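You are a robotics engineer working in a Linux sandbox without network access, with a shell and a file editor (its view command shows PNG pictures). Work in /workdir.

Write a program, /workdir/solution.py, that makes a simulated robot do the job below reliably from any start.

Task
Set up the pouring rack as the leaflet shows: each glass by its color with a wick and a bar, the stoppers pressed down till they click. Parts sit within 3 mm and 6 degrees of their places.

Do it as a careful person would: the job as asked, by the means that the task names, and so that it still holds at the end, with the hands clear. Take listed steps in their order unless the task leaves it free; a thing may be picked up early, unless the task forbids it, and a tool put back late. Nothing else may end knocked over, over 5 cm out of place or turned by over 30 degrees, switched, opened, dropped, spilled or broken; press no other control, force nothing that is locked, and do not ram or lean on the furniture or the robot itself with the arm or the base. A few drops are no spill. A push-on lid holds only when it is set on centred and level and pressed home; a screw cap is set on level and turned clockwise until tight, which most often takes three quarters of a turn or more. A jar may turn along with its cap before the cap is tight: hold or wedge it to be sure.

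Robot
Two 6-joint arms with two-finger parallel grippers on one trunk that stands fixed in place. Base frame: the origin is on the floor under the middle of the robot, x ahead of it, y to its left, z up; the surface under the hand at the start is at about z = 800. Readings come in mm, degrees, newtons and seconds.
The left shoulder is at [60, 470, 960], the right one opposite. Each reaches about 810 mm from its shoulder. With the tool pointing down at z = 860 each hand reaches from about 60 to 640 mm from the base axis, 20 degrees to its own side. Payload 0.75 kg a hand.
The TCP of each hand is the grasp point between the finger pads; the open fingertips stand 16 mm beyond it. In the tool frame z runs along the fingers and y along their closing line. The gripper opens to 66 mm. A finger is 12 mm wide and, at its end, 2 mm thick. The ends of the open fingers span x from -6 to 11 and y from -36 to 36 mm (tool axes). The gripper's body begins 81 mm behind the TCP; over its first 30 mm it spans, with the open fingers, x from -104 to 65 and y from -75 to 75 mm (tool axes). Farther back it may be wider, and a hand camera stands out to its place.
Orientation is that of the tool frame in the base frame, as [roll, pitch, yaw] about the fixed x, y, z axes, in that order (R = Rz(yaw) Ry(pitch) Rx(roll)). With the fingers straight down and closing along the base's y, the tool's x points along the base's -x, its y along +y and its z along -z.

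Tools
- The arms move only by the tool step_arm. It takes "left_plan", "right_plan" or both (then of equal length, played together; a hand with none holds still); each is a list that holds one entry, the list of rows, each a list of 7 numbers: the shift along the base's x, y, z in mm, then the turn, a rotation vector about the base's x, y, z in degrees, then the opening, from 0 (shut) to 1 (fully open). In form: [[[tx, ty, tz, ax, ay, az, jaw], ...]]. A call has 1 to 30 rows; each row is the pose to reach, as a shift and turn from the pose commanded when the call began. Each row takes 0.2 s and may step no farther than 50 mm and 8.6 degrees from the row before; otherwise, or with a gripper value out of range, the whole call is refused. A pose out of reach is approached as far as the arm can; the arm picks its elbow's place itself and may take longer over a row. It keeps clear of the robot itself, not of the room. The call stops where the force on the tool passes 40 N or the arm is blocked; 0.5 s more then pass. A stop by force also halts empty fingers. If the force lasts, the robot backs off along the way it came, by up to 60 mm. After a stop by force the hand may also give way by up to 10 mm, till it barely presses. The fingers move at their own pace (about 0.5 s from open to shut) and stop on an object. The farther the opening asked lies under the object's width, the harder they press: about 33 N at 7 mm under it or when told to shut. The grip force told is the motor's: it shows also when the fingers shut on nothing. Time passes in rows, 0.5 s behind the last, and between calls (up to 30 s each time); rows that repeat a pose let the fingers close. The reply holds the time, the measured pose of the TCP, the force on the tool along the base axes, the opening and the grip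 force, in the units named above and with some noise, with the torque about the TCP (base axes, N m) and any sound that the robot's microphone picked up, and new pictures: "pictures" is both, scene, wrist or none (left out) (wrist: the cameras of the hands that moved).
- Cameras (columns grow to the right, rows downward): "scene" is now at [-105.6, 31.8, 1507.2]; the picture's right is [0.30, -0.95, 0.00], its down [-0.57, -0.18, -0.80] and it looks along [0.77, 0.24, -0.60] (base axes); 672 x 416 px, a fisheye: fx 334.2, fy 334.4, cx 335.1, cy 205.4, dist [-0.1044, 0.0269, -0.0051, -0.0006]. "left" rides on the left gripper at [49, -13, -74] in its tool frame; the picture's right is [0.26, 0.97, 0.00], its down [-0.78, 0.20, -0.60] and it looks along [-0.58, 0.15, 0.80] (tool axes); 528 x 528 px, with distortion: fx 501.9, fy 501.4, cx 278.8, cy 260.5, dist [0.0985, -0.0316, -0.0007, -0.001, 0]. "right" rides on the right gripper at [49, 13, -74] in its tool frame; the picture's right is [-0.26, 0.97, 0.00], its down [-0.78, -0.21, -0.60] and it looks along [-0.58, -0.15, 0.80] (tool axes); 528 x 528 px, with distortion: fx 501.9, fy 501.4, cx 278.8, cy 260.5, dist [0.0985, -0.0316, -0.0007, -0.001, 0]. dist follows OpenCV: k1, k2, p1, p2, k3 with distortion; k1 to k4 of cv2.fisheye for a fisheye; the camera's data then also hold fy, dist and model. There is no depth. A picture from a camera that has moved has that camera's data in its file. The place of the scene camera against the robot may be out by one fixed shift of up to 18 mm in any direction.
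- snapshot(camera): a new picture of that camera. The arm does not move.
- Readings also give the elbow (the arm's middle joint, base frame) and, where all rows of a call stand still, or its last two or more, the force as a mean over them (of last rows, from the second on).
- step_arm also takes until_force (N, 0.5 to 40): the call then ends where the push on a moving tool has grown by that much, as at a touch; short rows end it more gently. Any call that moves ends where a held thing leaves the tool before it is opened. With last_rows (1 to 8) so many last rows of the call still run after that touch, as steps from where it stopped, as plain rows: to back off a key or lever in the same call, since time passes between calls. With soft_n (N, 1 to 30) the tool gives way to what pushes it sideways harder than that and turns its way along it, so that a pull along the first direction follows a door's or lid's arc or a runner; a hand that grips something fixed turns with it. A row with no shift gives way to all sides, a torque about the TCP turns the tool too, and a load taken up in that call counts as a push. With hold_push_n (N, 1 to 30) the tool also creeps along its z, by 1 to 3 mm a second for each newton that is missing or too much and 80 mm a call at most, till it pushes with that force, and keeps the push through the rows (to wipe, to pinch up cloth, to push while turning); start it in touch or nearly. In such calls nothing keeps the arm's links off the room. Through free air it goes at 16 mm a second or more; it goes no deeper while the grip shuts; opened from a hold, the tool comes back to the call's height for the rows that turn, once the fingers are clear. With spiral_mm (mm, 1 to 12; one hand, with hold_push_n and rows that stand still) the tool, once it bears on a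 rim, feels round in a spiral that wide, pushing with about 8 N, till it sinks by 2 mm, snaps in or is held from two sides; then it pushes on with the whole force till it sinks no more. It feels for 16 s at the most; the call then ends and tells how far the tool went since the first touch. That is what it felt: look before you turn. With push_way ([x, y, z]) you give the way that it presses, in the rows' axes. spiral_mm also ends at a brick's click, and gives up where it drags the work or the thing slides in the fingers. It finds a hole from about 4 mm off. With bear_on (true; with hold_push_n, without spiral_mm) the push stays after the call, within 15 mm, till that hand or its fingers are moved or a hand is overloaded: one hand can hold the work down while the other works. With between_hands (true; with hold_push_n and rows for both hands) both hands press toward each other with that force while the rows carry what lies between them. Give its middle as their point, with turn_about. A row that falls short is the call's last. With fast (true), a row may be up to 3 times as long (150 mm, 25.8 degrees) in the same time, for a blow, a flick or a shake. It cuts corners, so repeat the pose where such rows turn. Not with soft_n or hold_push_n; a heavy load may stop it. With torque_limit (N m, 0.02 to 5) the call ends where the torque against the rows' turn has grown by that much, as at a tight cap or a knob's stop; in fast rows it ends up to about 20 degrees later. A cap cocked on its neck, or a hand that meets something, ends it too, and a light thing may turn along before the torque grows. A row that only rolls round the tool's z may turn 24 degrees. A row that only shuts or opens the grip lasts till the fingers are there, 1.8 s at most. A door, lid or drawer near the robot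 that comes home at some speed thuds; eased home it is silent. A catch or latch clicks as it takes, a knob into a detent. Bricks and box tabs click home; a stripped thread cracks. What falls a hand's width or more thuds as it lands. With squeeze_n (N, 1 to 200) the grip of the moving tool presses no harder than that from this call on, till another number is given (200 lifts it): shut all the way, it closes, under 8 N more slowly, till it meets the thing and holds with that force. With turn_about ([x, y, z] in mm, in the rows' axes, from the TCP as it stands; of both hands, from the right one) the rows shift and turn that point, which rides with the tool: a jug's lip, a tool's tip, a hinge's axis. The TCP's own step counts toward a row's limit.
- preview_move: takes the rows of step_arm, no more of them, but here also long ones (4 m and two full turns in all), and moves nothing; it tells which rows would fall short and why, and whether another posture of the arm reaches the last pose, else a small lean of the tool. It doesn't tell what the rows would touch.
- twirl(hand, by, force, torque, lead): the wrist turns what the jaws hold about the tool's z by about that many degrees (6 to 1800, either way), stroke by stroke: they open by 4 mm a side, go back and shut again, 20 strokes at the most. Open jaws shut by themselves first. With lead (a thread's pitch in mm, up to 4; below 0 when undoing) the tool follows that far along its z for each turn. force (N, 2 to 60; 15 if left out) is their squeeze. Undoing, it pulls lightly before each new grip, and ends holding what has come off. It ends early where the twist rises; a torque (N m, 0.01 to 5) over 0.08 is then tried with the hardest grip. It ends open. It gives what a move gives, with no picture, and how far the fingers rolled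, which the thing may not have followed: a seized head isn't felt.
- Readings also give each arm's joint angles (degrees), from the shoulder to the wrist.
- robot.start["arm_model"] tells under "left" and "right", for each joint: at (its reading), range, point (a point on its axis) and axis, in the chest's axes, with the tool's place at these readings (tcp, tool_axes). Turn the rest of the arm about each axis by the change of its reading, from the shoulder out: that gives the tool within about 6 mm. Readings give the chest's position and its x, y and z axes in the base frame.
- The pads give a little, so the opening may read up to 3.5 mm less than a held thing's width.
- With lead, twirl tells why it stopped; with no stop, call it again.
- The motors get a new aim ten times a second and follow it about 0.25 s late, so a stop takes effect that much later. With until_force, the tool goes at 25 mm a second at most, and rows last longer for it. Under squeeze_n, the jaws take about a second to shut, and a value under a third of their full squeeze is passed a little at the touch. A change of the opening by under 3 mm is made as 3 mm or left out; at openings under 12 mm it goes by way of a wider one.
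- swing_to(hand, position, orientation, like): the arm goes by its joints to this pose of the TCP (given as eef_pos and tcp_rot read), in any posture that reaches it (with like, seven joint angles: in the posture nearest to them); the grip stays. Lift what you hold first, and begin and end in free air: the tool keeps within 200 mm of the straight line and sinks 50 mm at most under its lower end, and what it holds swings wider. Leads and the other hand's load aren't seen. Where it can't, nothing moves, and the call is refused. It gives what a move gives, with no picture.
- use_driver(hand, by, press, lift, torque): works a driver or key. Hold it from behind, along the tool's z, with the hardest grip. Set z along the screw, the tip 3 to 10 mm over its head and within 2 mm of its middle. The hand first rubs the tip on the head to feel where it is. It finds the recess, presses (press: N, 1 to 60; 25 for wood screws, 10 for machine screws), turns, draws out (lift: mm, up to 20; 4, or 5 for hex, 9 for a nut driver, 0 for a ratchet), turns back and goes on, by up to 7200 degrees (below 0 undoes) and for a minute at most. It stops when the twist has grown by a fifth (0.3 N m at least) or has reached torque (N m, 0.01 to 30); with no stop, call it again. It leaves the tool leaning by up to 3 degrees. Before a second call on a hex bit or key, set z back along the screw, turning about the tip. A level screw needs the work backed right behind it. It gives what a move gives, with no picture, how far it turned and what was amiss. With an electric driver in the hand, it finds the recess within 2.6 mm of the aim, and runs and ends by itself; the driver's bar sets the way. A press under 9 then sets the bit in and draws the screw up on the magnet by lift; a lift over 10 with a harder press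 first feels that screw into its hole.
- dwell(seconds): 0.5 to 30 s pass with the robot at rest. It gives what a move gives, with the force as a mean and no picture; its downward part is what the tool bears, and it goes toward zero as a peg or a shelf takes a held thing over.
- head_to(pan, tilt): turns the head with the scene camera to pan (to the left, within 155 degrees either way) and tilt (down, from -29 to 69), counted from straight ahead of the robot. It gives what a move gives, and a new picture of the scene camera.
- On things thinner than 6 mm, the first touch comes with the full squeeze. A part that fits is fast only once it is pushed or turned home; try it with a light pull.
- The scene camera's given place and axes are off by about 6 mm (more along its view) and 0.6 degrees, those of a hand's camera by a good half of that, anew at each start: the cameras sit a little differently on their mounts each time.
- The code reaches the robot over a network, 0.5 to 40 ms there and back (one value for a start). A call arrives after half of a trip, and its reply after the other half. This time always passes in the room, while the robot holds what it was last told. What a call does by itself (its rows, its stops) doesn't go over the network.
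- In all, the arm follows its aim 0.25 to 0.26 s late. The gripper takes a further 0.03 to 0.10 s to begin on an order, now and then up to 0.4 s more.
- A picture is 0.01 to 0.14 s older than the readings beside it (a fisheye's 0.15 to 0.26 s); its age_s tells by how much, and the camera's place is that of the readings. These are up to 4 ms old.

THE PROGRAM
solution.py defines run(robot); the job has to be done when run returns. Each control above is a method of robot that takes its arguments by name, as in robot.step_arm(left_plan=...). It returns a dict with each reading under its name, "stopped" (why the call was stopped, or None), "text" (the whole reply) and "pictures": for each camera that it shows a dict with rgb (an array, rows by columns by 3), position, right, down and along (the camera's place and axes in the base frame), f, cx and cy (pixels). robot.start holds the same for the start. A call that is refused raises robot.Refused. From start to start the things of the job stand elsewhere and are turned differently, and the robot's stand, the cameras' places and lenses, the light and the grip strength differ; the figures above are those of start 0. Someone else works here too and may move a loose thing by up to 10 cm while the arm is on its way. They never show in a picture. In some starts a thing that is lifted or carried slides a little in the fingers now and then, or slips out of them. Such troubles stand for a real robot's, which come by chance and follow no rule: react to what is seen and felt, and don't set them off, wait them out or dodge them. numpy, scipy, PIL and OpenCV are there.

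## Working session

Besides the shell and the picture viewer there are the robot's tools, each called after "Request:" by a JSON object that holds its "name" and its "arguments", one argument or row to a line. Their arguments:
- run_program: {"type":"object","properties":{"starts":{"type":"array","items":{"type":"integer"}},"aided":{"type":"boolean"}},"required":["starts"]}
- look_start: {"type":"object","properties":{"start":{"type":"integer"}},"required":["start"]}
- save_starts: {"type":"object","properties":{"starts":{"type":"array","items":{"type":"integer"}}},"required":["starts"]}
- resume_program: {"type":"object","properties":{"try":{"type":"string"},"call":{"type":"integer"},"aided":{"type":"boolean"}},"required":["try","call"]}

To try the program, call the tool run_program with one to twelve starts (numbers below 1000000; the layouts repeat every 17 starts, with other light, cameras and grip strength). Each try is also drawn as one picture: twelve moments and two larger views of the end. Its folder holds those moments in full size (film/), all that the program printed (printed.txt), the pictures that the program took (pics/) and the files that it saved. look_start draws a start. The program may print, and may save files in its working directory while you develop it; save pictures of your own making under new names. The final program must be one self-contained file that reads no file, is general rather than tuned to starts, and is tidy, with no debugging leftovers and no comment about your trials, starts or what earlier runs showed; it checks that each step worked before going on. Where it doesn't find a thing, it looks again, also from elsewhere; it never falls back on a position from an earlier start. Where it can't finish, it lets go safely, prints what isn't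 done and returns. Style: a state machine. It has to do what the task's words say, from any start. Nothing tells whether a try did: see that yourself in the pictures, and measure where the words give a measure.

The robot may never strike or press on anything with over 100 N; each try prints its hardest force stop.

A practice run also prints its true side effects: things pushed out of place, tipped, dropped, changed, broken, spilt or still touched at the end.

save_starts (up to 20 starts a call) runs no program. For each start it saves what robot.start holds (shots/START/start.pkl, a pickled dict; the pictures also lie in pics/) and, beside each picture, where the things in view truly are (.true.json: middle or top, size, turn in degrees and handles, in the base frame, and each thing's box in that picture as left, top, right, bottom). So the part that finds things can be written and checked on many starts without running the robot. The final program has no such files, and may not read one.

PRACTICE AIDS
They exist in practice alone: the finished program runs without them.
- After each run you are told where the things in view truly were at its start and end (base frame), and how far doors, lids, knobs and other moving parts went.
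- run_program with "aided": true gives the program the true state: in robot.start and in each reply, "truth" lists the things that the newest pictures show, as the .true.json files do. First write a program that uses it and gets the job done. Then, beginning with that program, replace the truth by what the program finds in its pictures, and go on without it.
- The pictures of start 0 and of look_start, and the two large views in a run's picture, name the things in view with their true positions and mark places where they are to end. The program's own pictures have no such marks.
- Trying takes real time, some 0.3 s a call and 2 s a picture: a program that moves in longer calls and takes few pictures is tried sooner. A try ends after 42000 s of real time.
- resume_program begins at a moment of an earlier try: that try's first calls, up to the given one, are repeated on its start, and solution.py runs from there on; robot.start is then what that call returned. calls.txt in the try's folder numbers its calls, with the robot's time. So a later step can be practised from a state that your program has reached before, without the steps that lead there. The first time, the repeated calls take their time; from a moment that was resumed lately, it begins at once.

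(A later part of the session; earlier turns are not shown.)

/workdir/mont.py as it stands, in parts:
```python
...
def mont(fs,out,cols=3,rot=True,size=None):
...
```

Request:
{"name": "run_program", "arguments": {
  "starts": [3412,3413,3414,3415,3416,3417,3418,3419,3420,3421,3422,3423],
  "aided": false
}}

```text
start 3412: the program ran to its end; ended at 1675 s after 1040 calls; force stops 0; side effects: none; picture: runs/052_start3412/film.png
truly, at the start (base frame, mm): pouring rack middle [443.0, -32.0, 814.0], turned -88.0 degrees; pink votive glass middle [518.0, 152.0, 841.0], turned -116.0 degrees; votive wick middle [364.0, 381.0, 857.0], turned -86.0 degrees; wick bar middle [447.0, -168.0, 814.0], turned 18.0 degrees; teal votive glass middle [477.0, 419.0, 841.0], turned -48.0 degrees; votive wick middle [369.0, 303.0, 857.0], turned -86.0 degrees; wick bar middle [454.0, -270.0, 814.0], turned -150.0 degrees; yellow votive glass middle [469.0, 231.0, 841.0], turned -86.0 degrees; votive wick middle [375.0, 225.0, 857.0], turned -86.0 degrees; wick bar middle [475.0, -315.0, 814.0], turned 0.0 degrees; purple votive glass middle [464.0, 309.0, 841.0], turned -86.0 degrees; votive wick middle [380.0, 147.0, 857.0], turned -86.0 degrees; wick bar middle [479.0, -408.0, 814.0], turned -172.0 degrees; scent marker middle [413.0, -444.0, 857.0], turned -1.0 degrees; wick stopper middle [375.0, -203.0, 815.0], turned -90.0 degrees; wick stopper middle [315.0, -235.0, 807.0], turned 19.0 degrees
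truly, at the end (base frame, mm): pouring rack middle [443.0, -32.0, 814.0], turned -88.0 degrees; pink votive glass middle [489.0, 17.0, 849.0], turned -129.0 degrees; votive wick middle [489.0, 18.0, 871.0], turned 141.0 degrees; wick bar middle [492.0, -77.0, 882.0], turned 92.0 degrees; teal votive glass middle [492.0, -77.0, 849.0], turned 103.0 degrees; votive wick middle [491.0, -77.0, 871.0], turned 67.0 degrees; wick bar middle [393.0, 14.0, 882.0], turned 92.0 degrees; yellow votive glass middle [393.0, 15.0, 849.0], turned -129.0 degrees; wick bar middle [489.0, 17.0, 882.0], turned 92.0 degrees; purple votive glass middle [397.0, -82.0, 849.0], turned 96.0 degrees; wick bar middle [397.0, -82.0, 882.0], turned -88.0 degrees; scent marker middle [443.0, -33.0, 865.0], turned -87.0 degrees; bar board middle [430.0, -320.0, 810.0], turned -90.0 degrees; glass board middle [422.0, 267.0, 804.0], turned -86.0 degrees
verify: the bar of the pink seat is not on its wick
verify: the bar of the pink seat is off by 2.4 mm and 1.9 degrees
The rack is set up.

start 3413: the program ran to its end; ended at 1584 s after 998 calls; force stops 0; side effects: none; picture: runs/052_start3413/film.png
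truly, at the start (base frame, mm): pouring rack middle [357.0, -19.0, 814.0], turned -92.0 degrees; pink votive glass middle [447.0, 127.0, 841.0], turned -15.0 degrees; votive wick middle [311.0, 373.0, 857.0], turned -89.0 degrees; wick bar middle [457.0, -177.0, 814.0], turned -3.0 degrees; teal votive glass middle [437.0, 435.0, 837.0], turned 97.0 degrees; votive wick middle [312.0, 295.0, 857.0], turned -89.0 degrees; wick bar middle [447.0, -239.0, 814.0], turned 158.0 degrees; yellow votive glass middle [409.0, 219.0, 841.0], turned -89.0 degrees; votive wick middle [314.0, 217.0, 857.0], turned -89.0 degrees; wick bar middle [427.0, -312.0, 814.0], turned -1.0 degrees; purple votive glass middle [398.0, 349.0, 841.0], turned 139.0 degrees; votive wick middle [315.0, 139.0, 857.0], turned -89.0 degrees; wick bar middle [428.0, -394.0, 814.0], turned 156.0 degrees; scent marker middle [384.0, -490.0, 849.0], turned 79.0 degrees; wick stopper middle [314.0, -172.0, 815.0], turned 103.0 degrees; wick stopper middle [290.0, -328.0, 815.0], turned 65.0 degrees
truly, at the end (base frame, mm): pouring rack middle [357.0, -19.0, 814.0], turned -92.0 degrees; pink votive glass middle [406.0, 26.0, 849.0], turned -32.0 degrees; wick bar middle [311.0, 32.0, 882.0], turned 87.0 degrees; teal votive glass middle [403.0, -68.0, 849.0], turned -87.0 degrees; votive wick middle [307.0, -64.0, 871.0], turned -1.0 degrees; wick bar middle [407.0, 26.0, 882.0], turned -93.0 degrees; yellow votive glass middle [311.0, 32.0, 849.0], turned 43.0 degrees; wick bar middle [307.0, -64.0, 882.0], turned 87.0 degrees; purple votive glass middle [307.0, -64.0, 849.0], turned -74.0 degrees; votive wick middle [310.0, 32.0, 871.0], turned -151.0 degrees; wick bar middle [403.0, -67.0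, 882.0], turned -93.0 degrees; scent marker middle [357.0, -19.0, 866.0], turned 88.0 degrees; bar board middle [382.0, -316.0, 810.0], turned -91.0 degrees; glass board middle [363.0, 257.0, 804.0], turned -89.0 degrees; leaflet middle [608.0, -290.0, 933.0], turned -90.0 degrees; rubber stamp middle [550.0, 280.0, 834.0], turned -90.0 degrees
carry: the left arm stopped: stopped in row 5 (left hand): the held thing left the tool; the commanded pose is now the measured one
verify: the bar of the yellow seat is off by 1.5 mm and 4.7 degrees
verify: the marker is off by 2.3 mm and 3.1 degrees
The rack is set up.

start 3414: the program ran to its end; ended at 1425 s after 909 calls; force stops 0; side effects: none; picture: runs/052_start3414/film.png
truly, at the start (base frame, mm): pouring rack middle [405.0, -25.0, 814.0], turned 7.0 degrees; pink votive glass middle [454.0, 146.0, 841.0], turned -89.0 degrees; votive wick middle [357.0, 379.0, 857.0], turned -89.0 degrees; wick bar middle [484.0, -178.0, 814.0], turned -13.0 degrees; teal votive glass middle [478.0, 436.0, 838.0], turned -85.0 degrees; votive wick middle [357.0, 301.0, 857.0], turned -89.0 degrees; wick bar middle [479.0, -257.0, 814.0], turned -1.0 degrees; yellow votive glass middle [453.0, 224.0, 841.0], turned -89.0 degrees; votive wick middle [358.0, 223.0, 857.0], turned -89.0 degrees; wick bar middle [493.0, -322.0, 814.0], turned -157.0 degrees; purple votive glass middle [452.0, 302.0, 841.0], turned -89.0 degrees; votive wick middle [359.0, 145.0, 857.0], turned -89.0 degrees; wick bar middle [453.0, -395.0, 814.0], turned 148.0 degrees; scent marker middle [423.0, -223.0, 857.0], turned 98.0 degrees; wick stopper middle [351.0, -211.0, 815.0], turned 23.0 degrees; wick stopper middle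 [385.0, -251.0, 815.0], turned -71.0 degrees
truly, at the end (base frame, mm): pouring rack middle [405.0, -25.0, 814.0], turned 7.0 degrees; pink votive glass middle [353.0, 17.0, 849.0], turned -142.0 degrees; wick bar middle [461.0, -68.0, 882.0], turned -173.0 degrees; teal votive glass middle [447.0, 29.0, 849.0], turned 144.0 degrees; votive wick middle [363.0, -79.0, 871.0], turned 114.0 degrees; wick bar middle [447.0, 29.0, 882.0], turned -172.0 degrees; yellow votive glass middle [363.0, -79.0, 849.0], turned 100.0 degrees; votive wick middle [460.0, -68.0, 871.0], turned 98.0 degrees; wick bar middle [363.0, -79.0, 882.0], turned -173.0 degrees; purple votive glass middle [460.0, -68.0, 849.0], turned -68.0 degrees; votive wick middle [353.0, 17.0, 871.0], turned -157.0 degrees; wick bar middle [354.0, 17.0, 882.0], turned -173.0 degrees; scent marker middle [406.0, -25.0, 865.0], turned -173.0 degrees; bar board middle [433.0, -321.0, 810.0], turned -91.0 degrees; glass board middle [408.0, 263.0, 804.0], turned -89.0 degrees
pick: the left arm stopped: stopped in row 6 (left hand): the held thing left the tool; the commanded pose is now the measured one
The rack is set up.

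start 3415: the program ran to its end; ended at 1505 s after 938 calls; force stops 0; side effects: none; picture: runs/052_start3415/film.png
truly, at the start (base frame, mm): pouring rack middle [430.0, -30.0, 814.0], turned -90.0 degrees; pink votive glass middle [492.0, 130.0, 841.0], turned -155.0 degrees; votive wick middle [362.0, 388.0, 857.0], turned -90.0 degrees; wick bar middle [482.0, -170.0, 811.0], turned 144.0 degrees; teal votive glass middle [457.0, 389.0, 841.0], turned -90.0 degrees; votive wick middle [362.0, 310.0, 857.0], turned -90.0 degrees; wick bar middle [475.0, -255.0, 814.0], turned 0.0 degrees; yellow votive glass middle [509.0, 239.0, 841.0], turned 6.0 degrees; votive wick middle [363.0, 232.0, 857.0], turned -90.0 degrees; wick bar middle [509.0, -323.0, 814.0], turned -149.0 degrees; purple votive glass middle [431.0, 263.0, 841.0], turned 2.0 degrees; votive wick middle [363.0, 154.0, 857.0], turned -90.0 degrees; wick bar middle [475.0, -375.0, 814.0], turned 0.0 degrees; scent marker middle [409.0, -182.0, 857.0], turned -37.0 degrees; wick stopper middle [402.0, -230.0, 815.0], turned -67.0 degrees; wick stopper middle [317.0, -333.0, 807.0], turned -90.0 degrees
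truly, at the end (base frame, mm): pouring rack middle [430.0, -30.0, 814.0], turned -90.0 degrees; pink votive glass middle [479.0, 17.0, 849.0], turned -110.0 degrees; wick bar middle [477.0, -78.0, 882.0], turned 90.0 degrees; teal votive glass middle [478.0, -78.0, 849.0], turned 61.0 degrees; wick bar middle [381.0, -79.0, 882.0], turned 92.0 degrees; yellow votive glass middle [382.0, 18.0, 849.0], turned 111.0 degrees; votive wick middle [479.0, 17.0, 871.0], turned 156.0 degrees; wick bar middle [479.0, 17.0, 882.0], turned -90.0 degrees; purple votive glass middle [382.0, -79.0, 849.0], turned 152.0 degrees; wick bar middle [382.0, 17.0, 882.0], turned 90.0 degrees; scent marker middle [430.0, -30.0, 865.0], turned 90.0 degrees; glass board middle [412.0, 271.0, 804.0], turned -90.0 degrees; bar board middle [430.0, -320.0, 810.0], turned -90.0 degrees
verify: the bar of the pink seat is off by 2.7 mm and 0.2 degrees
The rack is set up.

start 3416: the program ran to its end; ended at 1361 s after 880 calls; force stops 0; side effects: none; picture: runs/052_start3416/film.png
truly, at the start (base frame, mm): pouring rack middle [380.0, -80.0, 814.0], turned -90.0 degrees; pink votive glass middle [429.0, 66.0, 841.0], turned 111.0 degrees; votive wick middle [317.0, 321.0, 857.0], turned -86.0 degrees; wick bar middle [423.0, -261.0, 814.0], turned 109.0 degrees; teal votive glass middle [386.0, 381.0, 838.0], turned -88.0 degrees; votive wick middle [322.0, 243.0, 857.0], turned -86.0 degrees; wick bar middle [439.0, -325.0, 811.0], turned -4.0 degrees; yellow votive glass middle [422.0, 172.0, 841.0], turned -86.0 degrees; votive wick middle [327.0, 165.0, 857.0], turned -86.0 degrees; wick bar middle [405.0, -370.0, 814.0], turned -1.0 degrees; purple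 votive glass middle [395.0, 273.0, 841.0], turned 173.0 degrees; votive wick middle [332.0, 88.0, 857.0], turned -86.0 degrees; wick bar middle [404.0, -430.0, 814.0], turned -1.0 degrees; scent marker middle [336.0, -370.0, 857.0], turned 13.0 degrees; glass board middle [374.0, 208.0, 804.0], turned -86.0 degrees; self-inking stamp middle [550.0, 70.0, 835.0], turned -90.0 degrees
truly, at the end (base frame, mm): pouring rack middle [380.0, -80.0, 814.0], turned -90.0 degrees; pink votive glass middle [428.0, -32.0, 849.0], turned 111.0 degrees; votive wick middle [332.0, -32.0, 871.0], turned 20.0 degrees; wick bar middle [428.0, -31.0, 882.0], turned 90.0 degrees; teal votive glass middle [428.0, -129.0, 849.0], turned 89.0 degrees; wick bar middle [331.0, -32.0, 882.0], turned 90.0 degrees; yellow votive glass middle [333.0, -32.0, 849.0], turned 79.0 degrees; votive wick middle [332.0, -127.0, 871.0], turned -23.0 degrees; wick bar middle [427.0, -128.0, 882.0], turned 90.0 degrees; purple votive glass middle [332.0, -128.0, 849.0], turned -22.0 degrees; wick bar middle [332.0, -128.0, 882.0], turned -91.0 degrees; scent marker middle [380.0, -80.0, 865.0], turned 91.0 degrees; bar board middle [360.0, -375.0, 810.0], turned -91.0 degrees; glass board middle [374.0, 208.0, 804.0], turned -86.0 degrees; leaflet middle [602.0, -363.0, 933.0], turned -89.0 degrees
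The rack is set up.

start 3417: the program ran to its end; ended at 1460 s after 951 calls; force stops 0; side effects: none; picture: runs/052_start3417/film.png
truly, at the start (base frame, mm): pouring rack middle [412.0, 20.0, 814.0], turned -94.0 degrees; pink votive glass middle [501.0, 218.0, 841.0], turned -75.0 degrees; votive wick middle [371.0, 444.0, 857.0], turned -89.0 degrees; wick bar middle [448.0, -131.0, 811.0], turned -94.0 degrees; teal votive glass middle [503.0, 462.0, 841.0], turned 114.0 degrees; votive wick middle [372.0, 366.0, 857.0], turned -89.0 degrees; wick bar middle [475.0, -205.0, 814.0], turned 0.0 degrees; yellow votive glass middle [468.0, 289.0, 841.0], turned -89.0 degrees; votive wick middle [373.0, 288.0, 857.0], turned -89.0 degrees; wick bar middle [530.0, -283.0, 814.0], turned -95.0 degrees; purple votive glass middle [501.0, 365.0, 841.0], turned -116.0 degrees; votive wick middle [374.0, 210.0, 857.0], turned -89.0 degrees; wick bar middle [489.0, -362.0, 814.0], turned -18.0 degrees; scent marker middle [411.0, -228.0, 857.0], turned 51.0 degrees; wick stopper middle [394.0, -164.0, 815.0], turned 47.0 degrees; wick stopper middle [362.0, -270.0, 815.0], turned -132.0 degrees
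truly, at the end (base frame, mm): pouring rack middle [412.0, 20.0, 814.0], turned -94.0 degrees; pink votive glass middle [464.0, 65.0, 849.0], turned -95.0 degrees; wick bar middle [360.0, -24.0, 882.0], turned -94.0 degrees; teal votive glass middle [457.0, -30.0, 849.0], turned 79.0 degrees; votive wick middle [367.0, 71.0, 871.0], turned -124.0 degrees; wick bar middle [464.0, 65.0, 882.0], turned -93.0 degrees; yellow votive glass middle [368.0, 71.0, 849.0], turned -139.0 degrees; wick bar middle [367.0, 71.0, 882.0], turned -93.0 degrees; purple votive glass middle [360.0, -24.0, 849.0], turned -144.0 degrees; votive wick middle [360.0, -24.0, 871.0], turned 160.0 degrees; wick bar middle [457.0, -30.0, 882.0], turned 87.0 degrees; scent marker middle [412.0, 19.0, 865.0], turned -94.0 degrees; glass board middle [423.0, 328.0, 804.0], turned -89.0 degrees; bar board middle [429.0, -270.0, 810.0], turned -90.0 degrees
carry: the right arm stopped: stopped in row 8 (right hand): the held thing left the tool; the commanded pose is now the measured one
The rack is set up.

start 3418: the program ran to its end; ended at 1328 s after 842 calls; force stops 0; side effects: none; picture: runs/052_start3418/film.png
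truly, at the start (base frame, mm): pouring rack middle [350.0, -74.0, 814.0], turned -92.0 degrees; pink votive glass middle [443.0, 85.0, 841.0], turned 18.0 degrees; votive wick middle [317.0, 318.0, 857.0], turned -90.0 degrees; wick bar middle [399.0, -262.0, 814.0], turned 11.0 degrees; teal votive glass middle [454.0, 350.0, 841.0], turned -122.0 degrees; votive wick middle [317.0, 240.0, 857.0], turned -90.0 degrees; wick bar middle [481.0, -285.0, 811.0], turned -79.0 degrees; yellow votive glass middle [413.0, 162.0, 841.0], turned -90.0 degrees; votive wick middle [318.0, 162.0, 857.0], turned -90.0 degrees; wick bar middle [470.0, -369.0, 814.0], turned 92.0 degrees; purple votive glass middle [391.0, 257.0, 841.0], turned 107.0 degrees; votive wick middle [318.0, 84.0, 857.0], turned -90.0 degrees; wick bar middle [444.0, -456.0, 814.0], turned 165.0 degrees; scent marker middle [400.0, -531.0, 857.0], turned -180.0 degrees; wick stopper middle [365.0, -201.0, 807.0], turned 130.0 degrees; wick stopper middle [288.0, -448.0, 815.0], turned 139.0 degrees
truly, at the end (base frame, mm): pouring rack middle [350.0, -74.0, 814.0], turned -92.0 degrees; pink votive glass middle [399.0, -27.0, 849.0], turned 45.0 degrees; wick bar middle [300.0, -120.0, 882.0], turned -92.0 degrees; teal votive glass middle [397.0, -123.0, 849.0], turned -137.0 degrees; votive wick middle [300.0, -119.0, 871.0], turned 149.0 degrees; wick bar middle [399.0, -26.0, 882.0], turned 89.0 degrees; yellow votive glass middle [305.0, -24.0, 849.0], turned -163.0 degrees; wick bar middle [304.0, -24.0, 882.0], turned 88.0 degrees; purple votive glass middle [300.0, -120.0, 849.0], turned -60.0 degrees; wick bar middle [397.0, -124.0, 882.0], turned -92.0 degrees; scent marker middle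 [350.0, -74.0, 865.0], turned 88.0 degrees; bar board middle [374.0, -378.0, 810.0], turned -91.0 degrees; glass board middle [367.0, 201.0, 804.0], turned -90.0 degrees; leaflet middle [608.0, -340.0, 933.0], turned -90.0 degrees
The rack is set up.

start 3419: the program ran to its end; ended at 1338 s after 853 calls; force stops 0; side effects: none; picture: runs/052_start3419/film.png
truly, at the start (base frame, mm): pouring rack middle [367.0, 32.0, 814.0], turned -90.0 degrees; pink votive glass middle [430.0, 205.0, 841.0], turned -84.0 degrees; votive wick middle [310.0, 427.0, 857.0], turned -84.0 degrees; wick bar middle [386.0, -129.0, 814.0], turned -1.0 degrees; teal votive glass middle [432.0, 478.0, 841.0], turned -38.0 degrees; votive wick middle [318.0, 350.0, 857.0], turned -84.0 degrees; wick bar middle [435.0, -223.0, 814.0], turned -83.0 degrees; yellow votive glass middle [421.0, 283.0, 841.0], turned -84.0 degrees; votive wick middle [327.0, 272.0, 857.0], turned -84.0 degrees; wick bar middle [395.0, -306.0, 814.0], turned -7.0 degrees; purple votive glass middle [442.0, 366.0, 841.0], turned 30.0 degrees; votive wick middle [335.0, 195.0, 857.0], turned -84.0 degrees; wick bar middle [420.0, -384.0, 814.0], turned 8.0 degrees; scent marker middle [373.0, -248.0, 857.0], turned 37.0 degrees; wick stopper middle [324.0, -206.0, 815.0], turned 18.0 degrees; wick stopper middle [275.0, -246.0, 815.0], turned -119.0 degrees
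truly, at the end (base frame, mm): pouring rack middle [367.0, 32.0, 814.0], turned -90.0 degrees; pink votive glass middle [415.0, 80.0, 849.0], turned 62.0 degrees; wick bar middle [317.0, 80.0, 882.0], turned 91.0 degrees; teal votive glass middle [414.0, -16.0, 849.0], turned -52.0 degrees; votive wick middle [320.0, -15.0, 871.0], turned 64.0 degrees; wick bar middle [414.0, -16.0, 882.0], turned -90.0 degrees; yellow votive glass middle [318.0, 79.0, 849.0], turned -123.0 degrees; wick bar middle [319.0, -15.0, 882.0], turned -89.0 degrees; purple votive glass middle [319.0, -16.0, 849.0], turned -75.0 degrees; wick bar middle [415.0, 80.0, 882.0], turned 91.0 degrees; scent marker middle [368.0, 32.0, 866.0], turned -90.0 degrees; glass board middle [372.0, 317.0, 804.0], turned -84.0 degrees; bar board middle [370.0, -289.0, 810.0], turned -86.0 degrees; rubber stamp middle [550.0, 330.0, 834.0], turned -90.0 degrees; paper creaser middle [574.0, 415.0, 803.0], turned -86.0 degrees
The rack is set up.

start 3420: the program ran to its end; ended at 1382 s after 864 calls; force stops 0; side effects: none; picture: runs/052_start3420/film.png
truly, at the start (base frame, mm): pouring rack middle [374.0, 25.0, 814.0], turned -87.0 degrees; pink votive glass middle [480.0, 199.0, 841.0], turned 107.0 degrees; votive wick middle [323.0, 426.0, 857.0], turned -88.0 degrees; wick bar middle [418.0, -123.0, 811.0], turned 124.0 degrees; teal votive glass middle [449.0, 442.0, 841.0], turned 109.0 degrees; votive wick middle [326.0, 348.0, 857.0], turned -88.0 degrees; wick bar middle [425.0, -205.0, 814.0], turned 0.0 degrees; yellow votive glass middle [424.0, 275.0, 841.0], turned -88.0 degrees; votive wick middle [329.0, 271.0, 857.0], turned -88.0 degrees; wick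 bar middle [425.0, -265.0, 814.0], turned 0.0 degrees; purple votive glass middle [452.0, 362.0, 841.0], turned -91.0 degrees; votive wick middle [333.0, 193.0, 857.0], turned -88.0 degrees; wick bar middle [453.0, -343.0, 814.0], turned -168.0 degrees; scent marker middle [352.0, -158.0, 857.0], turned 132.0 degrees; wick stopper middle [322.0, -116.0, 815.0], turned -90.0 degrees; wick stopper middle [289.0, -200.0, 815.0], turned 86.0 degrees
truly, at the end (base frame, mm): pouring rack middle [374.0, 25.0, 814.0], turned -87.0 degrees; pink votive glass middle [420.0, 75.0, 849.0], turned -26.0 degrees; wick bar middle [420.0, 75.0, 882.0], turned 92.0 degrees; teal votive glass middle [425.0, -22.0, 849.0], turned 96.0 degrees; wick bar middle [425.0, -22.0, 882.0], turned -89.0 degrees; yellow votive glass middle [324.0, 70.0, 849.0], turned 51.0 degrees; wick bar middle [328.0, -25.0, 882.0], turned -88.0 degrees; purple votive glass middle [328.0, -25.0, 849.0], turned -149.0 degrees; votive wick middle [324.0, 71.0, 871.0], turned -129.0 degrees; wick bar middle [324.0, 71.0, 882.0], turned -88.0 degrees; scent marker middle [375.0, 25.0, 866.0], turned -88.0 degrees; glass board middle [378.0, 312.0, 804.0], turned -88.0 degrees; bar board middle [380.0, -270.0, 810.0], turned -90.0 degrees; rubber stamp middle [550.0, 330.0, 834.0], turned -90.0 degrees
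The rack is set up.

start 3421: the program ran to its end; ended at 1625 s after 1001 calls; force stops 0; side effects: none; picture: runs/052_start3421/film.png
truly, at the start (base frame, mm): pouring rack middle [430.0, -130.0, 814.0], turned -90.0 degrees; pink votive glass middle [491.0, 39.0, 841.0], turned -77.0 degrees; votive wick middle [357.0, 277.0, 857.0], turned -87.0 degrees; wick bar middle [474.0, -272.0, 811.0], turned -52.0 degrees; teal votive glass middle [502.0, 310.0, 841.0], turned 89.0 degrees; votive wick middle [361.0, 199.0, 857.0], turned -87.0 degrees; wick bar middle [475.0, -355.0, 814.0], turned 0.0 degrees; yellow votive glass middle [459.0, 126.0, 841.0], turned -87.0 degrees; votive wick middle [364.0, 121.0, 857.0], turned -87.0 degrees; wick bar middle [511.0, -424.0, 814.0], turned 137.0 degrees; purple votive glass middle [451.0, 220.0, 841.0], turned -106.0 degrees; votive wick middle [368.0, 43.0, 857.0], turned -87.0 degrees; wick bar middle [475.0, -475.0, 814.0], turned 0.0 degrees; scent marker middle [389.0, -431.0, 857.0], turned -38.0 degrees; wick stopper middle [360.0, -244.0, 807.0], turned -159.0 degrees; wick stopper middle [337.0, -482.0, 815.0], turned 115.0 degrees
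truly, at the end (base frame, mm): pouring rack middle [430.0, -129.0, 814.0], turned -90.0 degrees; pink votive glass middle [477.0, -81.0, 849.0], turned -126.0 degrees; wick bar middle [476.0, -81.0, 882.0], turned -90.0 degrees; teal votive glass middle [479.0, -178.0, 849.0], turned -29.0 degrees; votive wick middle [382.0, -177.0, 871.0], turned -37.0 degrees; wick bar middle [382.0, -177.0, 882.0], turned -90.0 degrees; yellow votive glass middle [382.0, -82.0, 849.0], turned -57.0 degrees; wick bar middle [478.0, -179.0, 882.0], turned 91.0 degrees; purple votive glass middle [383.0, -177.0, 849.0], turned -90.0 degrees; wick bar middle [381.0, -82.0, 882.0], turned -91.0 degrees; scent marker middle [431.0, -129.0, 865.0], turned -90.0 degrees; bar board middle [430.0, -420.0, 810.0], turned -90.0 degrees; glass board middle [412.0, 162.0, 804.0], turned -87.0 degrees
The rack is set up.

start 3422: the program ran to its end; ended at 2413 s after 1476 calls; force stops 0; side effects: none; picture: runs/052_start3422/film.png
truly, at the start (base frame, mm): pouring rack middle [430.0, 20.0, 814.0], turned -90.0 degrees; pink votive glass middle [513.0, 178.0, 841.0], turned -47.0 degrees; votive wick middle [371.0, 427.0, 857.0], turned -87.0 degrees; wick bar middle [460.0, -176.0, 814.0], turned -9.0 degrees; teal votive glass middle [486.0, 447.0, 841.0], turned -152.0 degrees; votive wick middle [376.0, 349.0, 857.0], turned -87.0 degrees; wick bar middle [453.0, -221.0, 814.0], turned -172.0 degrees; yellow votive glass middle [462.0, 280.0, 841.0], turned 151.0 degrees; votive wick middle [380.0, 271.0, 857.0], turned -87.0 degrees; wick bar middle [479.0, -293.0, 814.0], turned -3.0 degrees; purple votive glass middle [470.0, 354.0, 841.0], turned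 -87.0 degrees; votive wick middle [384.0, 193.0, 857.0], turned -87.0 degrees; wick bar middle [474.0, -367.0, 814.0], turned 163.0 degrees; scent marker middle [484.0, -106.0, 849.0], turned 124.0 degrees; wick stopper middle [329.0, -101.0, 807.0], turned 36.0 degrees; wick stopper middle [335.0, -226.0, 815.0], turned 131.0 degrees
truly, at the end (base frame, mm): pouring rack middle [430.0, 20.0, 814.0], turned -90.0 degrees; pink votive glass middle [478.0, 68.0, 849.0], turned -48.0 degrees; wick bar middle [479.0, 69.0, 882.0], turned 100.0 degrees; teal votive glass middle [479.0, -28.0, 849.0], turned 178.0 degrees; votive wick middle [381.0, -28.0, 871.0], turned -56.0 degrees; wick bar middle [382.0, -28.0, 882.0], turned -90.0 degrees; yellow votive glass middle [382.0, 68.0, 849.0], turned -60.0 degrees; wick bar middle [480.0, -29.0, 882.0], turned 66.0 degrees; purple votive glass middle [382.0, -27.0, 849.0], turned 93.0 degrees; votive wick middle [382.0, 68.0, 871.0], turned 20.0 degrees; wick bar middle [382.0, 68.0, 882.0], turned -90.0 degrees; scent marker middle [438.0, 9.0, 841.0], turned -177.0 degrees; wick stopper middle [382.0, 68.0, 896.0], turned 129.0 degrees; glass board middle [428.0, 313.0, 804.0], turned -87.0 degrees; bar board middle [434.0, -296.0, 810.0], turned -93.0 degrees
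verify: the bar of the pink seat is off by 3.2 mm and 2.1 degrees
carry: the wick of the pink seat is not seen
probe: the marker does not go into its hole
probe: the marker does not go into its hole
verify: the marker is not seen in its place
Not done: marker

start 3423: the program ran to its end; ended at 1535 s after 978 calls; force stops 0; side effects: none; picture: runs/052_start3423/film.png
truly, at the start (base frame, mm): pouring rack middle [420.0, -74.0, 814.0], turned 7.0 degrees; pink votive glass middle [481.0, 104.0, 841.0], turned 177.0 degrees; votive wick middle [354.0, 335.0, 857.0], turned -88.0 degrees; wick bar middle [487.0, -212.0, 814.0], turned -10.0 degrees; teal votive glass middle [495.0, 348.0, 841.0], turned 151.0 degrees; votive wick middle [357.0, 257.0, 857.0], turned -88.0 degrees; wick bar middle [509.0, -312.0, 811.0], turned -167.0 degrees; yellow votive glass middle [455.0, 183.0, 841.0], turned -88.0 degrees; votive wick middle [360.0, 180.0, 857.0], turned -88.0 degrees; wick bar middle [472.0, -356.0, 814.0], turned -1.0 degrees; purple votive glass middle [452.0, 261.0, 841.0], turned -88.0 degrees; votive wick middle [364.0, 102.0, 857.0], turned -88.0 degrees; wick bar middle [424.0, -431.0, 814.0], turned -118.0 degrees; scent marker middle [329.0, -327.0, 857.0], turned 64.0 degrees; wick stopper middle [305.0, -241.0, 807.0], turned -147.0 degrees; wick stopper middle [343.0, -280.0, 815.0], turned 42.0 degrees
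truly, at the end (base frame, mm): pouring rack middle [420.0, -73.0, 814.0], turned 8.0 degrees; pink votive glass middle [366.0, -32.0, 849.0], turned -176.0 degrees; wick bar middle [366.0, -32.0, 882.0], turned 7.0 degrees; teal votive glass middle [461.0, -19.0, 849.0], turned 128.0 degrees; wick bar middle [461.0, -19.0, 882.0], turned -173.0 degrees; yellow votive glass middle [377.0, -127.0, 849.0], turned -96.0 degrees; votive wick middle [377.0, -128.0, 871.0], turned -49.0 degrees; wick bar middle [377.0, -127.0, 882.0], turned 7.0 degrees; purple votive glass middle [475.0, -114.0, 849.0], turned -96.0 degrees; wick bar middle [475.0, -113.0, 882.0], turned 7.0 degrees; scent marker middle [420.0, -73.0, 866.0], turned 7.0 degrees; bar board middle [427.0, -361.0, 810.0], turned -91.0 degrees; glass board middle [409.0, 221.0, 804.0], turned -88.0 degrees
seat: the teal glass stops 4 mm above its place
The rack is set up.
```

```bash
cd /workdir && cmp solution.py tmp/final_050.py && ls runs/052_start3422 && ls runs/052_start3422/pics | wc -l && ls runs/052_start3422/film && cat runs/052_start3422/printed.txt && head -5 runs/052_start3422/calls.txt && ls runs/052_start3422/pics | tail -8
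```

```text
calls.txt
film
film.png
pics
printed.txt
solution.py
786
00_0s.png
01_54s.png
02_114s.png
03_212s.png
04_372s.png
05_565s.png
06_826s.png
07_1020s.png
08_1255s.png
09_1626s.png
10_2020s.png
11_2413s.png
verify: the bar of the pink seat is off by 3.2 mm and 2.1 degrees
carry: the wick of the pink seat is not seen
probe: the marker does not go into its hole
probe: the marker does not go into its hole
verify: the marker is not seen in its place
Not done: marker
1 4.4 s step_arm
2 9.1 s step_arm
3 10.3 s head_to
4 15.1 s step_arm
5 15.1 s snapshot
977_right.json
977_right.png
979_right.json
979_right.png
985_right.json
985_right.png
996_right.json
996_right.png
```

View /workdir/runs/052_start3422/film.png

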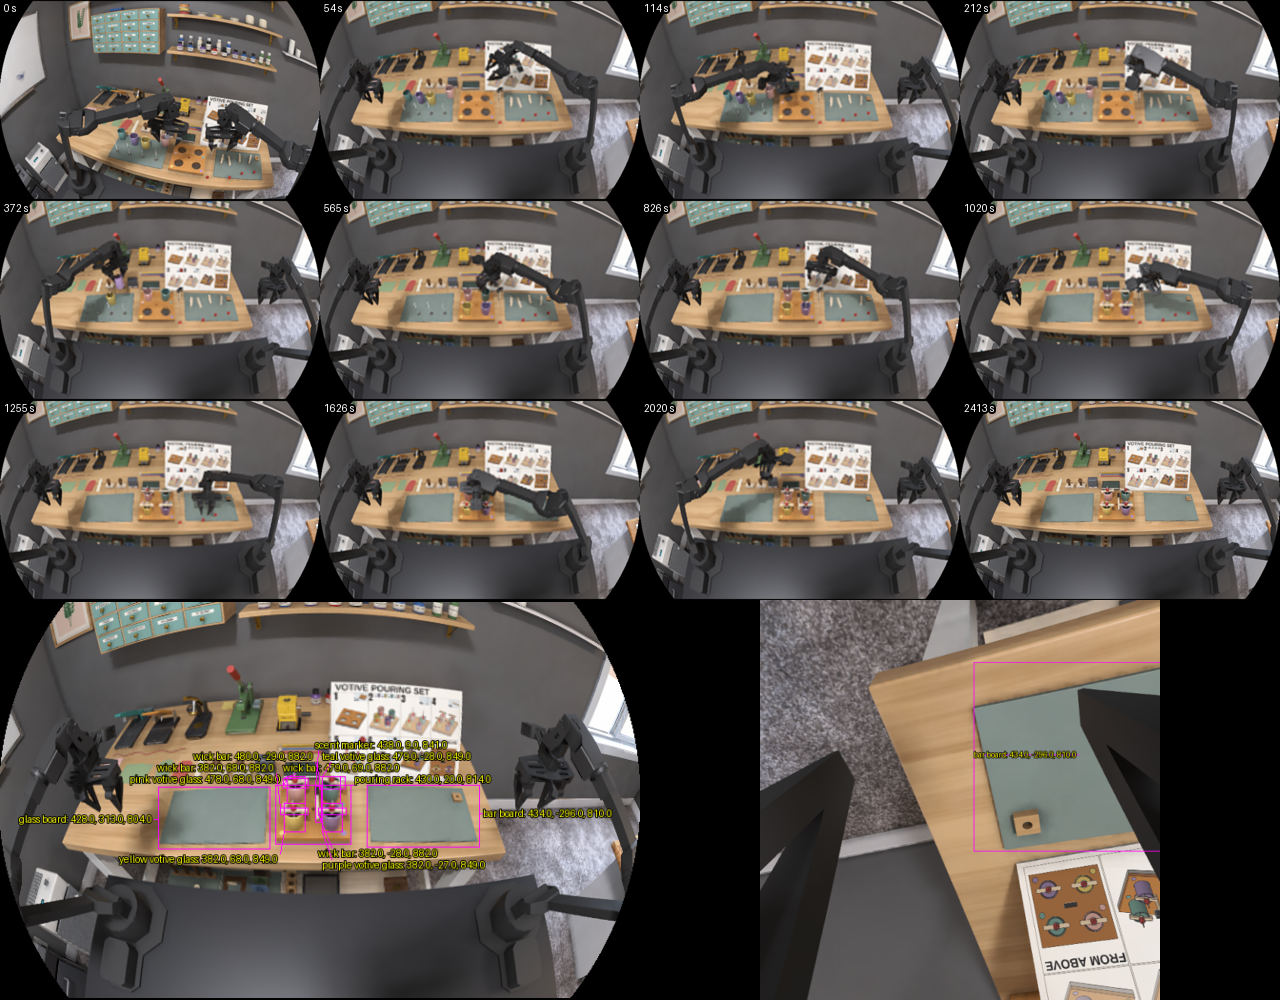

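```bash
cd /workdir && cat mont.py; ls runs/052_start3422/pics/*.png | sed 's/.*\///' | sort -n | awk -F_ '$1>850' | tr '\n' ' '; echo; sed -n '860,1300p' runs/052_start3422/calls.txt | awk '{printf "%s:%s ", $1, substr($4,1,2)}' | head -c 4000; cat runs/052_start3422/pics/996_right.json
```

```text
import sys,glob
from PIL import Image, ImageDraw
def mont(fs,out,cols=3,rot=True,size=None):
    ims=[Image.open(f).convert('RGB') for f in fs]
    ims=[i.rotate(180) if rot and i.size[0]==i.size[1] else i for i in ims]
    if size: ims=[i.resize((size,int(size*i.size[1]/i.size[0]))) for i in ims]
    w=max(i.size[0] for i in ims);h=max(i.size[1] for i in ims)
    im=Image.new('RGB',(w*cols,h*((len(ims)+cols-1)//cols)))
    for k,(i,f) in enumerate(zip(ims,fs)):
        ImageDraw.Draw(i).text((4,4),f.split('/')[-1],fill=(255,255,0))
        im.paste(i,((k%cols)*w,(k//cols)*h))
    im.save(out)
if __name__=='__main__':
    mont(sys.argv[3:],sys.argv[1],int(sys.argv[2]))
864_right.png 866_right.png 869_right.png 871_right.png 874_right.png 882_right.png 885_right.png 887_right.png 893_right.png 910_right.png 912_right.png 914_right.png 916_right.png 919_right.png 926_right.png 928_right.png 930_right.png 937_right.png 956_right.png 958_right.png 963_right.png 965_right.png 968_right.png 975_right.png 977_right.png 979_right.png 985_right.png 996_right.png 1005_right.png 1010_right.png 1019_right.png 1024_right.png 1029_right.png 1034_right.png 1039_right.png 1047_right.png 1054_right.png 1064_right.png 1072_right.png 1077_right.png 1081_right.png 1083_right.png 1085_right.png 1091_right.png 1096_right.png 1104_right.png 1109_right.png 1118_right.png 1126_right.png 1135_right.png 1140_right.png 1145_right.png 1150_right.png 1158_right.png 1167_right.png 1172_right.png 1182_right.png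 1187_right.png 1192_right.png 1197_right.png 1199_right.png 1201_right.png 1207_right.png 1217_right.png 1222_right.png 1227_right.png 1237_right.png 1242_right.png 1247_right.png 1257_right.png 1267_right.png 1273_right.png 1278_right.png 1280_right.png 1287_left.png 1289_left.png 1291_left.png 1294_left.png 1296_left.png 1299_left.png 1301_left.png 1303_left.png 1306_left.png 1309_left.png 1311_left.png 1313_left.png 1315_left.png 1318_left.png 1320_left.png 1322_left.png 1324_left.png 1326_left.png 1329_left.png 1331_left.png 1333_left.png 1335_left.png 1337_left.png 1339_left.png 1341_left.png 1343_left.png 1346_left.png 1348_left.png 1350_left.png 1352_left.png 1354_left.png 1356_left.png 1358_left.png 1360_left.png 1362_left.png 1364_left.png 1366_left.png 1368_left.png 1370_left.png 1372_left.png 1376_left.png 1378_left.png 1380_left.png 1382_left.png 1384_left.png 1386_left.png 1388_left.png 1390_left.png 1394_right.png 1396_right.png 1398_right.png 1400_right.png 1402_right.png 1404_right.png 1406_right.png 1408_right.png 1410_right.png 1413_right.png 1415_right.png 1418_right.png 1420_right.png 1422_right.png 1428_left.png 1430_left.png 1432_left.png 1434_left.png 1437_left.png 1442_left.png 1444_left.png 1446_left.png 1448_left.png 1450_left.png 1452_left.png 1454_left.png 1456_left.png 1458_left.png 1460_left.png 1462_left.png 1464_left.png 1466_left.png 1469_left.png 1471_left.png 1473_left.png 1475_left.png 1477_left.png 1480_left.png 1482_left.png 1484_left.png 1486_left.png 1488_left.png 1490_left.png 1492_left.png 1494_left.png 1498_left.png 1500_left.png 1502_left.png 1504_left.png 1506_left.png 1509_left.png 1513_right.png 1515_right.png 1517_right.png 1519_right.png 1521_right.png 1523_right.png 1525_right.png 1527_right.png 1530_right.png 1533_right.png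 1535_right.png 1537_right.png 1540_right.png 1542_right.png 
860:st 861:st 862:sn 863:st 864:st 865:st 866:st 867:st 868:st 869:sn 870:st 871:sn 872:st 873:sn 874:st 875:st 876:st 877:st 878:st 879:sn 880:st 881:st 882:st 883:st 884:st 885:st 886:st 887:st 888:st 889:st 890:st 891:st 892:st 893:st 894:st 895:st 896:st 897:st 898:sn 899:st 900:sn 901:st 902:st 903:st 904:st 905:sn 906:st 907:sn 908:st 909:st 910:sn 911:st 912:st 913:st 914:st 915:st 916:st 917:sn 918:st 919:sn 920:st 921:sn 922:st 923:st 924:st 925:st 926:st 927:sn 928:st 929:st 930:st 931:st 932:st 933:st 934:st 935:st 936:st 937:sn 938:st 939:st 940:st 941:st 942:st 943:st 944:st 945:st 946:sn 947:st 948:st 949:st 950:st 951:sn 952:st 953:st 954:st 955:st 956:st 957:st 958:st 959:st 960:sn 961:st 962:st 963:st 964:st 965:sn 966:st 967:st 968:st 969:st 970:sn 971:st 972:st 973:st 974:st 975:sn 976:st 977:st 978:st 979:st 980:sn 981:st 982:st 983:st 984:st 985:st 986:st 987:st 988:sn 989:st 990:st 991:st 992:st 993:st 994:st 995:sn 996:st 997:st 998:st 999:st 1000:st 1001:st 1002:st 1003:st 1004:sn 1005:st 1006:st 1007:st 1008:st 1009:st 1010:st 1011:st 1012:sn 1013:st 1014:st 1015:st 1016:st 1017:sn 1018:st 1019:st 1020:st 1021:sn 1022:st 1023:sn 1024:st 1025:sn 1026:st 1027:st 1028:st 1029:st 1030:st 1031:sn 1032:st 1033:st 1034:st 1035:st 1036:sn 1037:st 1038:st 1039:st 1040:st 1041:st 1042:st 1043:st 1044:sn 1045:st 1046:st 1047:st 1048:st 1049:sn 1050:st 1051:st 1052:st 1053:st 1054:st 1055:st 1056:st 1057:st 1058:sn 1059:st 1060:st 1061:st 1062:st 1063:st 1064:st 1065:st 1066:sn 1067:st 1068:st 1069:st 1070:st 1071:st 1072:st 1073:st 1074:sn 1075:st 1076:st 1077:st 1078:st 1079:sn 1080:st 1081:st 1082:st 1083:st 1084:sn 1085:st 1086:st 1087:st 1088:st 1089:sn 1090:st 1091:st 1092:st 1093:st 1094:st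 1095:st 1096:st 1097:sn 1098:st 1099:st 1100:st 1101:st 1102:st 1103:st 1104:st 1105:st 1106:sn 1107:st 1108:st 1109:st 1110:st 1111:sn 1112:st 1113:st 1114:st 1115:st 1116:st 1117:st 1118:st 1119:st 1120:st 1121:sn 1122:st 1123:st 1124:st 1125:st 1126:sn 1127:st 1128:st 1129:st 1130:st 1131:sn 1132:st 1133:st 1134:st 1135:st 1136:sn 1137:st 1138:sn 1139:st 1140:sn 1141:st 1142:st 1143:st 1144:st 1145:st 1146:sn 1147:st 1148:st 1149:st 1150:st 1151:st 1152:st 1153:st 1154:st 1155:sn 1156:st 1157:st 1158:st 1159:st 1160:sn 1161:st 1162:st 1163:st 1164:st 1165:sn 1166:st 1167:st 1168:st 1169:st 1170:st 1171:st 1172:st 1173:st 1174:st 1175:sn 1176:st 1177:st 1178:st 1179:st 1180:sn 1181:st 1182:st 1183:st 1184:st 1185:sn 1186:st 1187:st 1188:st 1189:st 1190:st 1191:st 1192:st 1193:st 1194:st 1195:sn 1196:st 1197:st 1198:st 1199:st 1200:st 1201:st 1202:st 1203:st 1204:st 1205:sn 1206:st 1207:st 1208:st 1209:st 1210:st 1211:sn 1212:st 1213:st 1214:st 1215:st 1216:sn 1217:st 1218:sn 1219:st 1220:st 1221:st 1222:st 1223:st 1224:sn 1225:st 1226:sn 1227:st 1228:sn 1229:st 1230:st 1231:sn 1232:st 1233:sn 1234:st 1235:st 1236:sn 1237:st 1238:sn 1239:st 1240:sn 1241:st 1242:st 1243:sn 1244:st 1245:st 1246:sn 1247:st 1248:sn 1249:st 1250:sn 1251:st 1252:sn 1253:st 1254:sn 1255:st 1256:sn 1257:st 1258:sn 1259:st 1260:sn 1261:st 1262:sn 1263:st 1264:st 1265:sn 1266:st 1267:sn 1268:st 1269:sn 1270:st 1271:sn 1272:st 1273:sn 1274:st 1275:sn 1276:st 1277:sn 1278:st 1279:sn 1280:st 1281:st 1282:sn 1283:st 1284:sn 1285:st 1286:sn 1287:st 1288:sn 1289:st 1290:sn 1291:st 1292:sn 1293:st 1294:sn 1295:st 1296:sn 1297:st 1298:sn 1299:st 1300:sn {"position": [438.3, -4.7, 1002.6], "right": [-0.3141, -0.9342, -0.1692], "down": [-0.9284, 0.2651, 0.2606], "along": [-0.1986, 0.2389, -0.9505], "f": 501.9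, "cx": 278.8, "cy": 260.5, "fy": 501.4, "dist": [0.0985, -0.0316, -0.0007, -0.001, 0], "model": "radial", "age_s": 0.092}
```

```bash
cd /workdir && python3 - <<'E'
from mont import mont
d='runs/052_start3422/pics/'
ids=[956,958,963,965,968,975,977,979,985,996,1005,1010,1019,1024,1029,1034,1039,1047,1054,1064]
mont([d+f'{i}_right.png' for i in ids],'tmp/a.png',5,size=360)
ids=[1072,1077,1081,1083,1085,1091,1096,1104,1109,1118,1126,1135,1145,1158,1172,1187,1192,1197,1207,1217,1227,1242,1257,1267,1273,1278,1280]
mont([d+f'{i}_right.png' for i in ids],'tmp/b.png',6,size=320)
E
```

```text
(no output)
```

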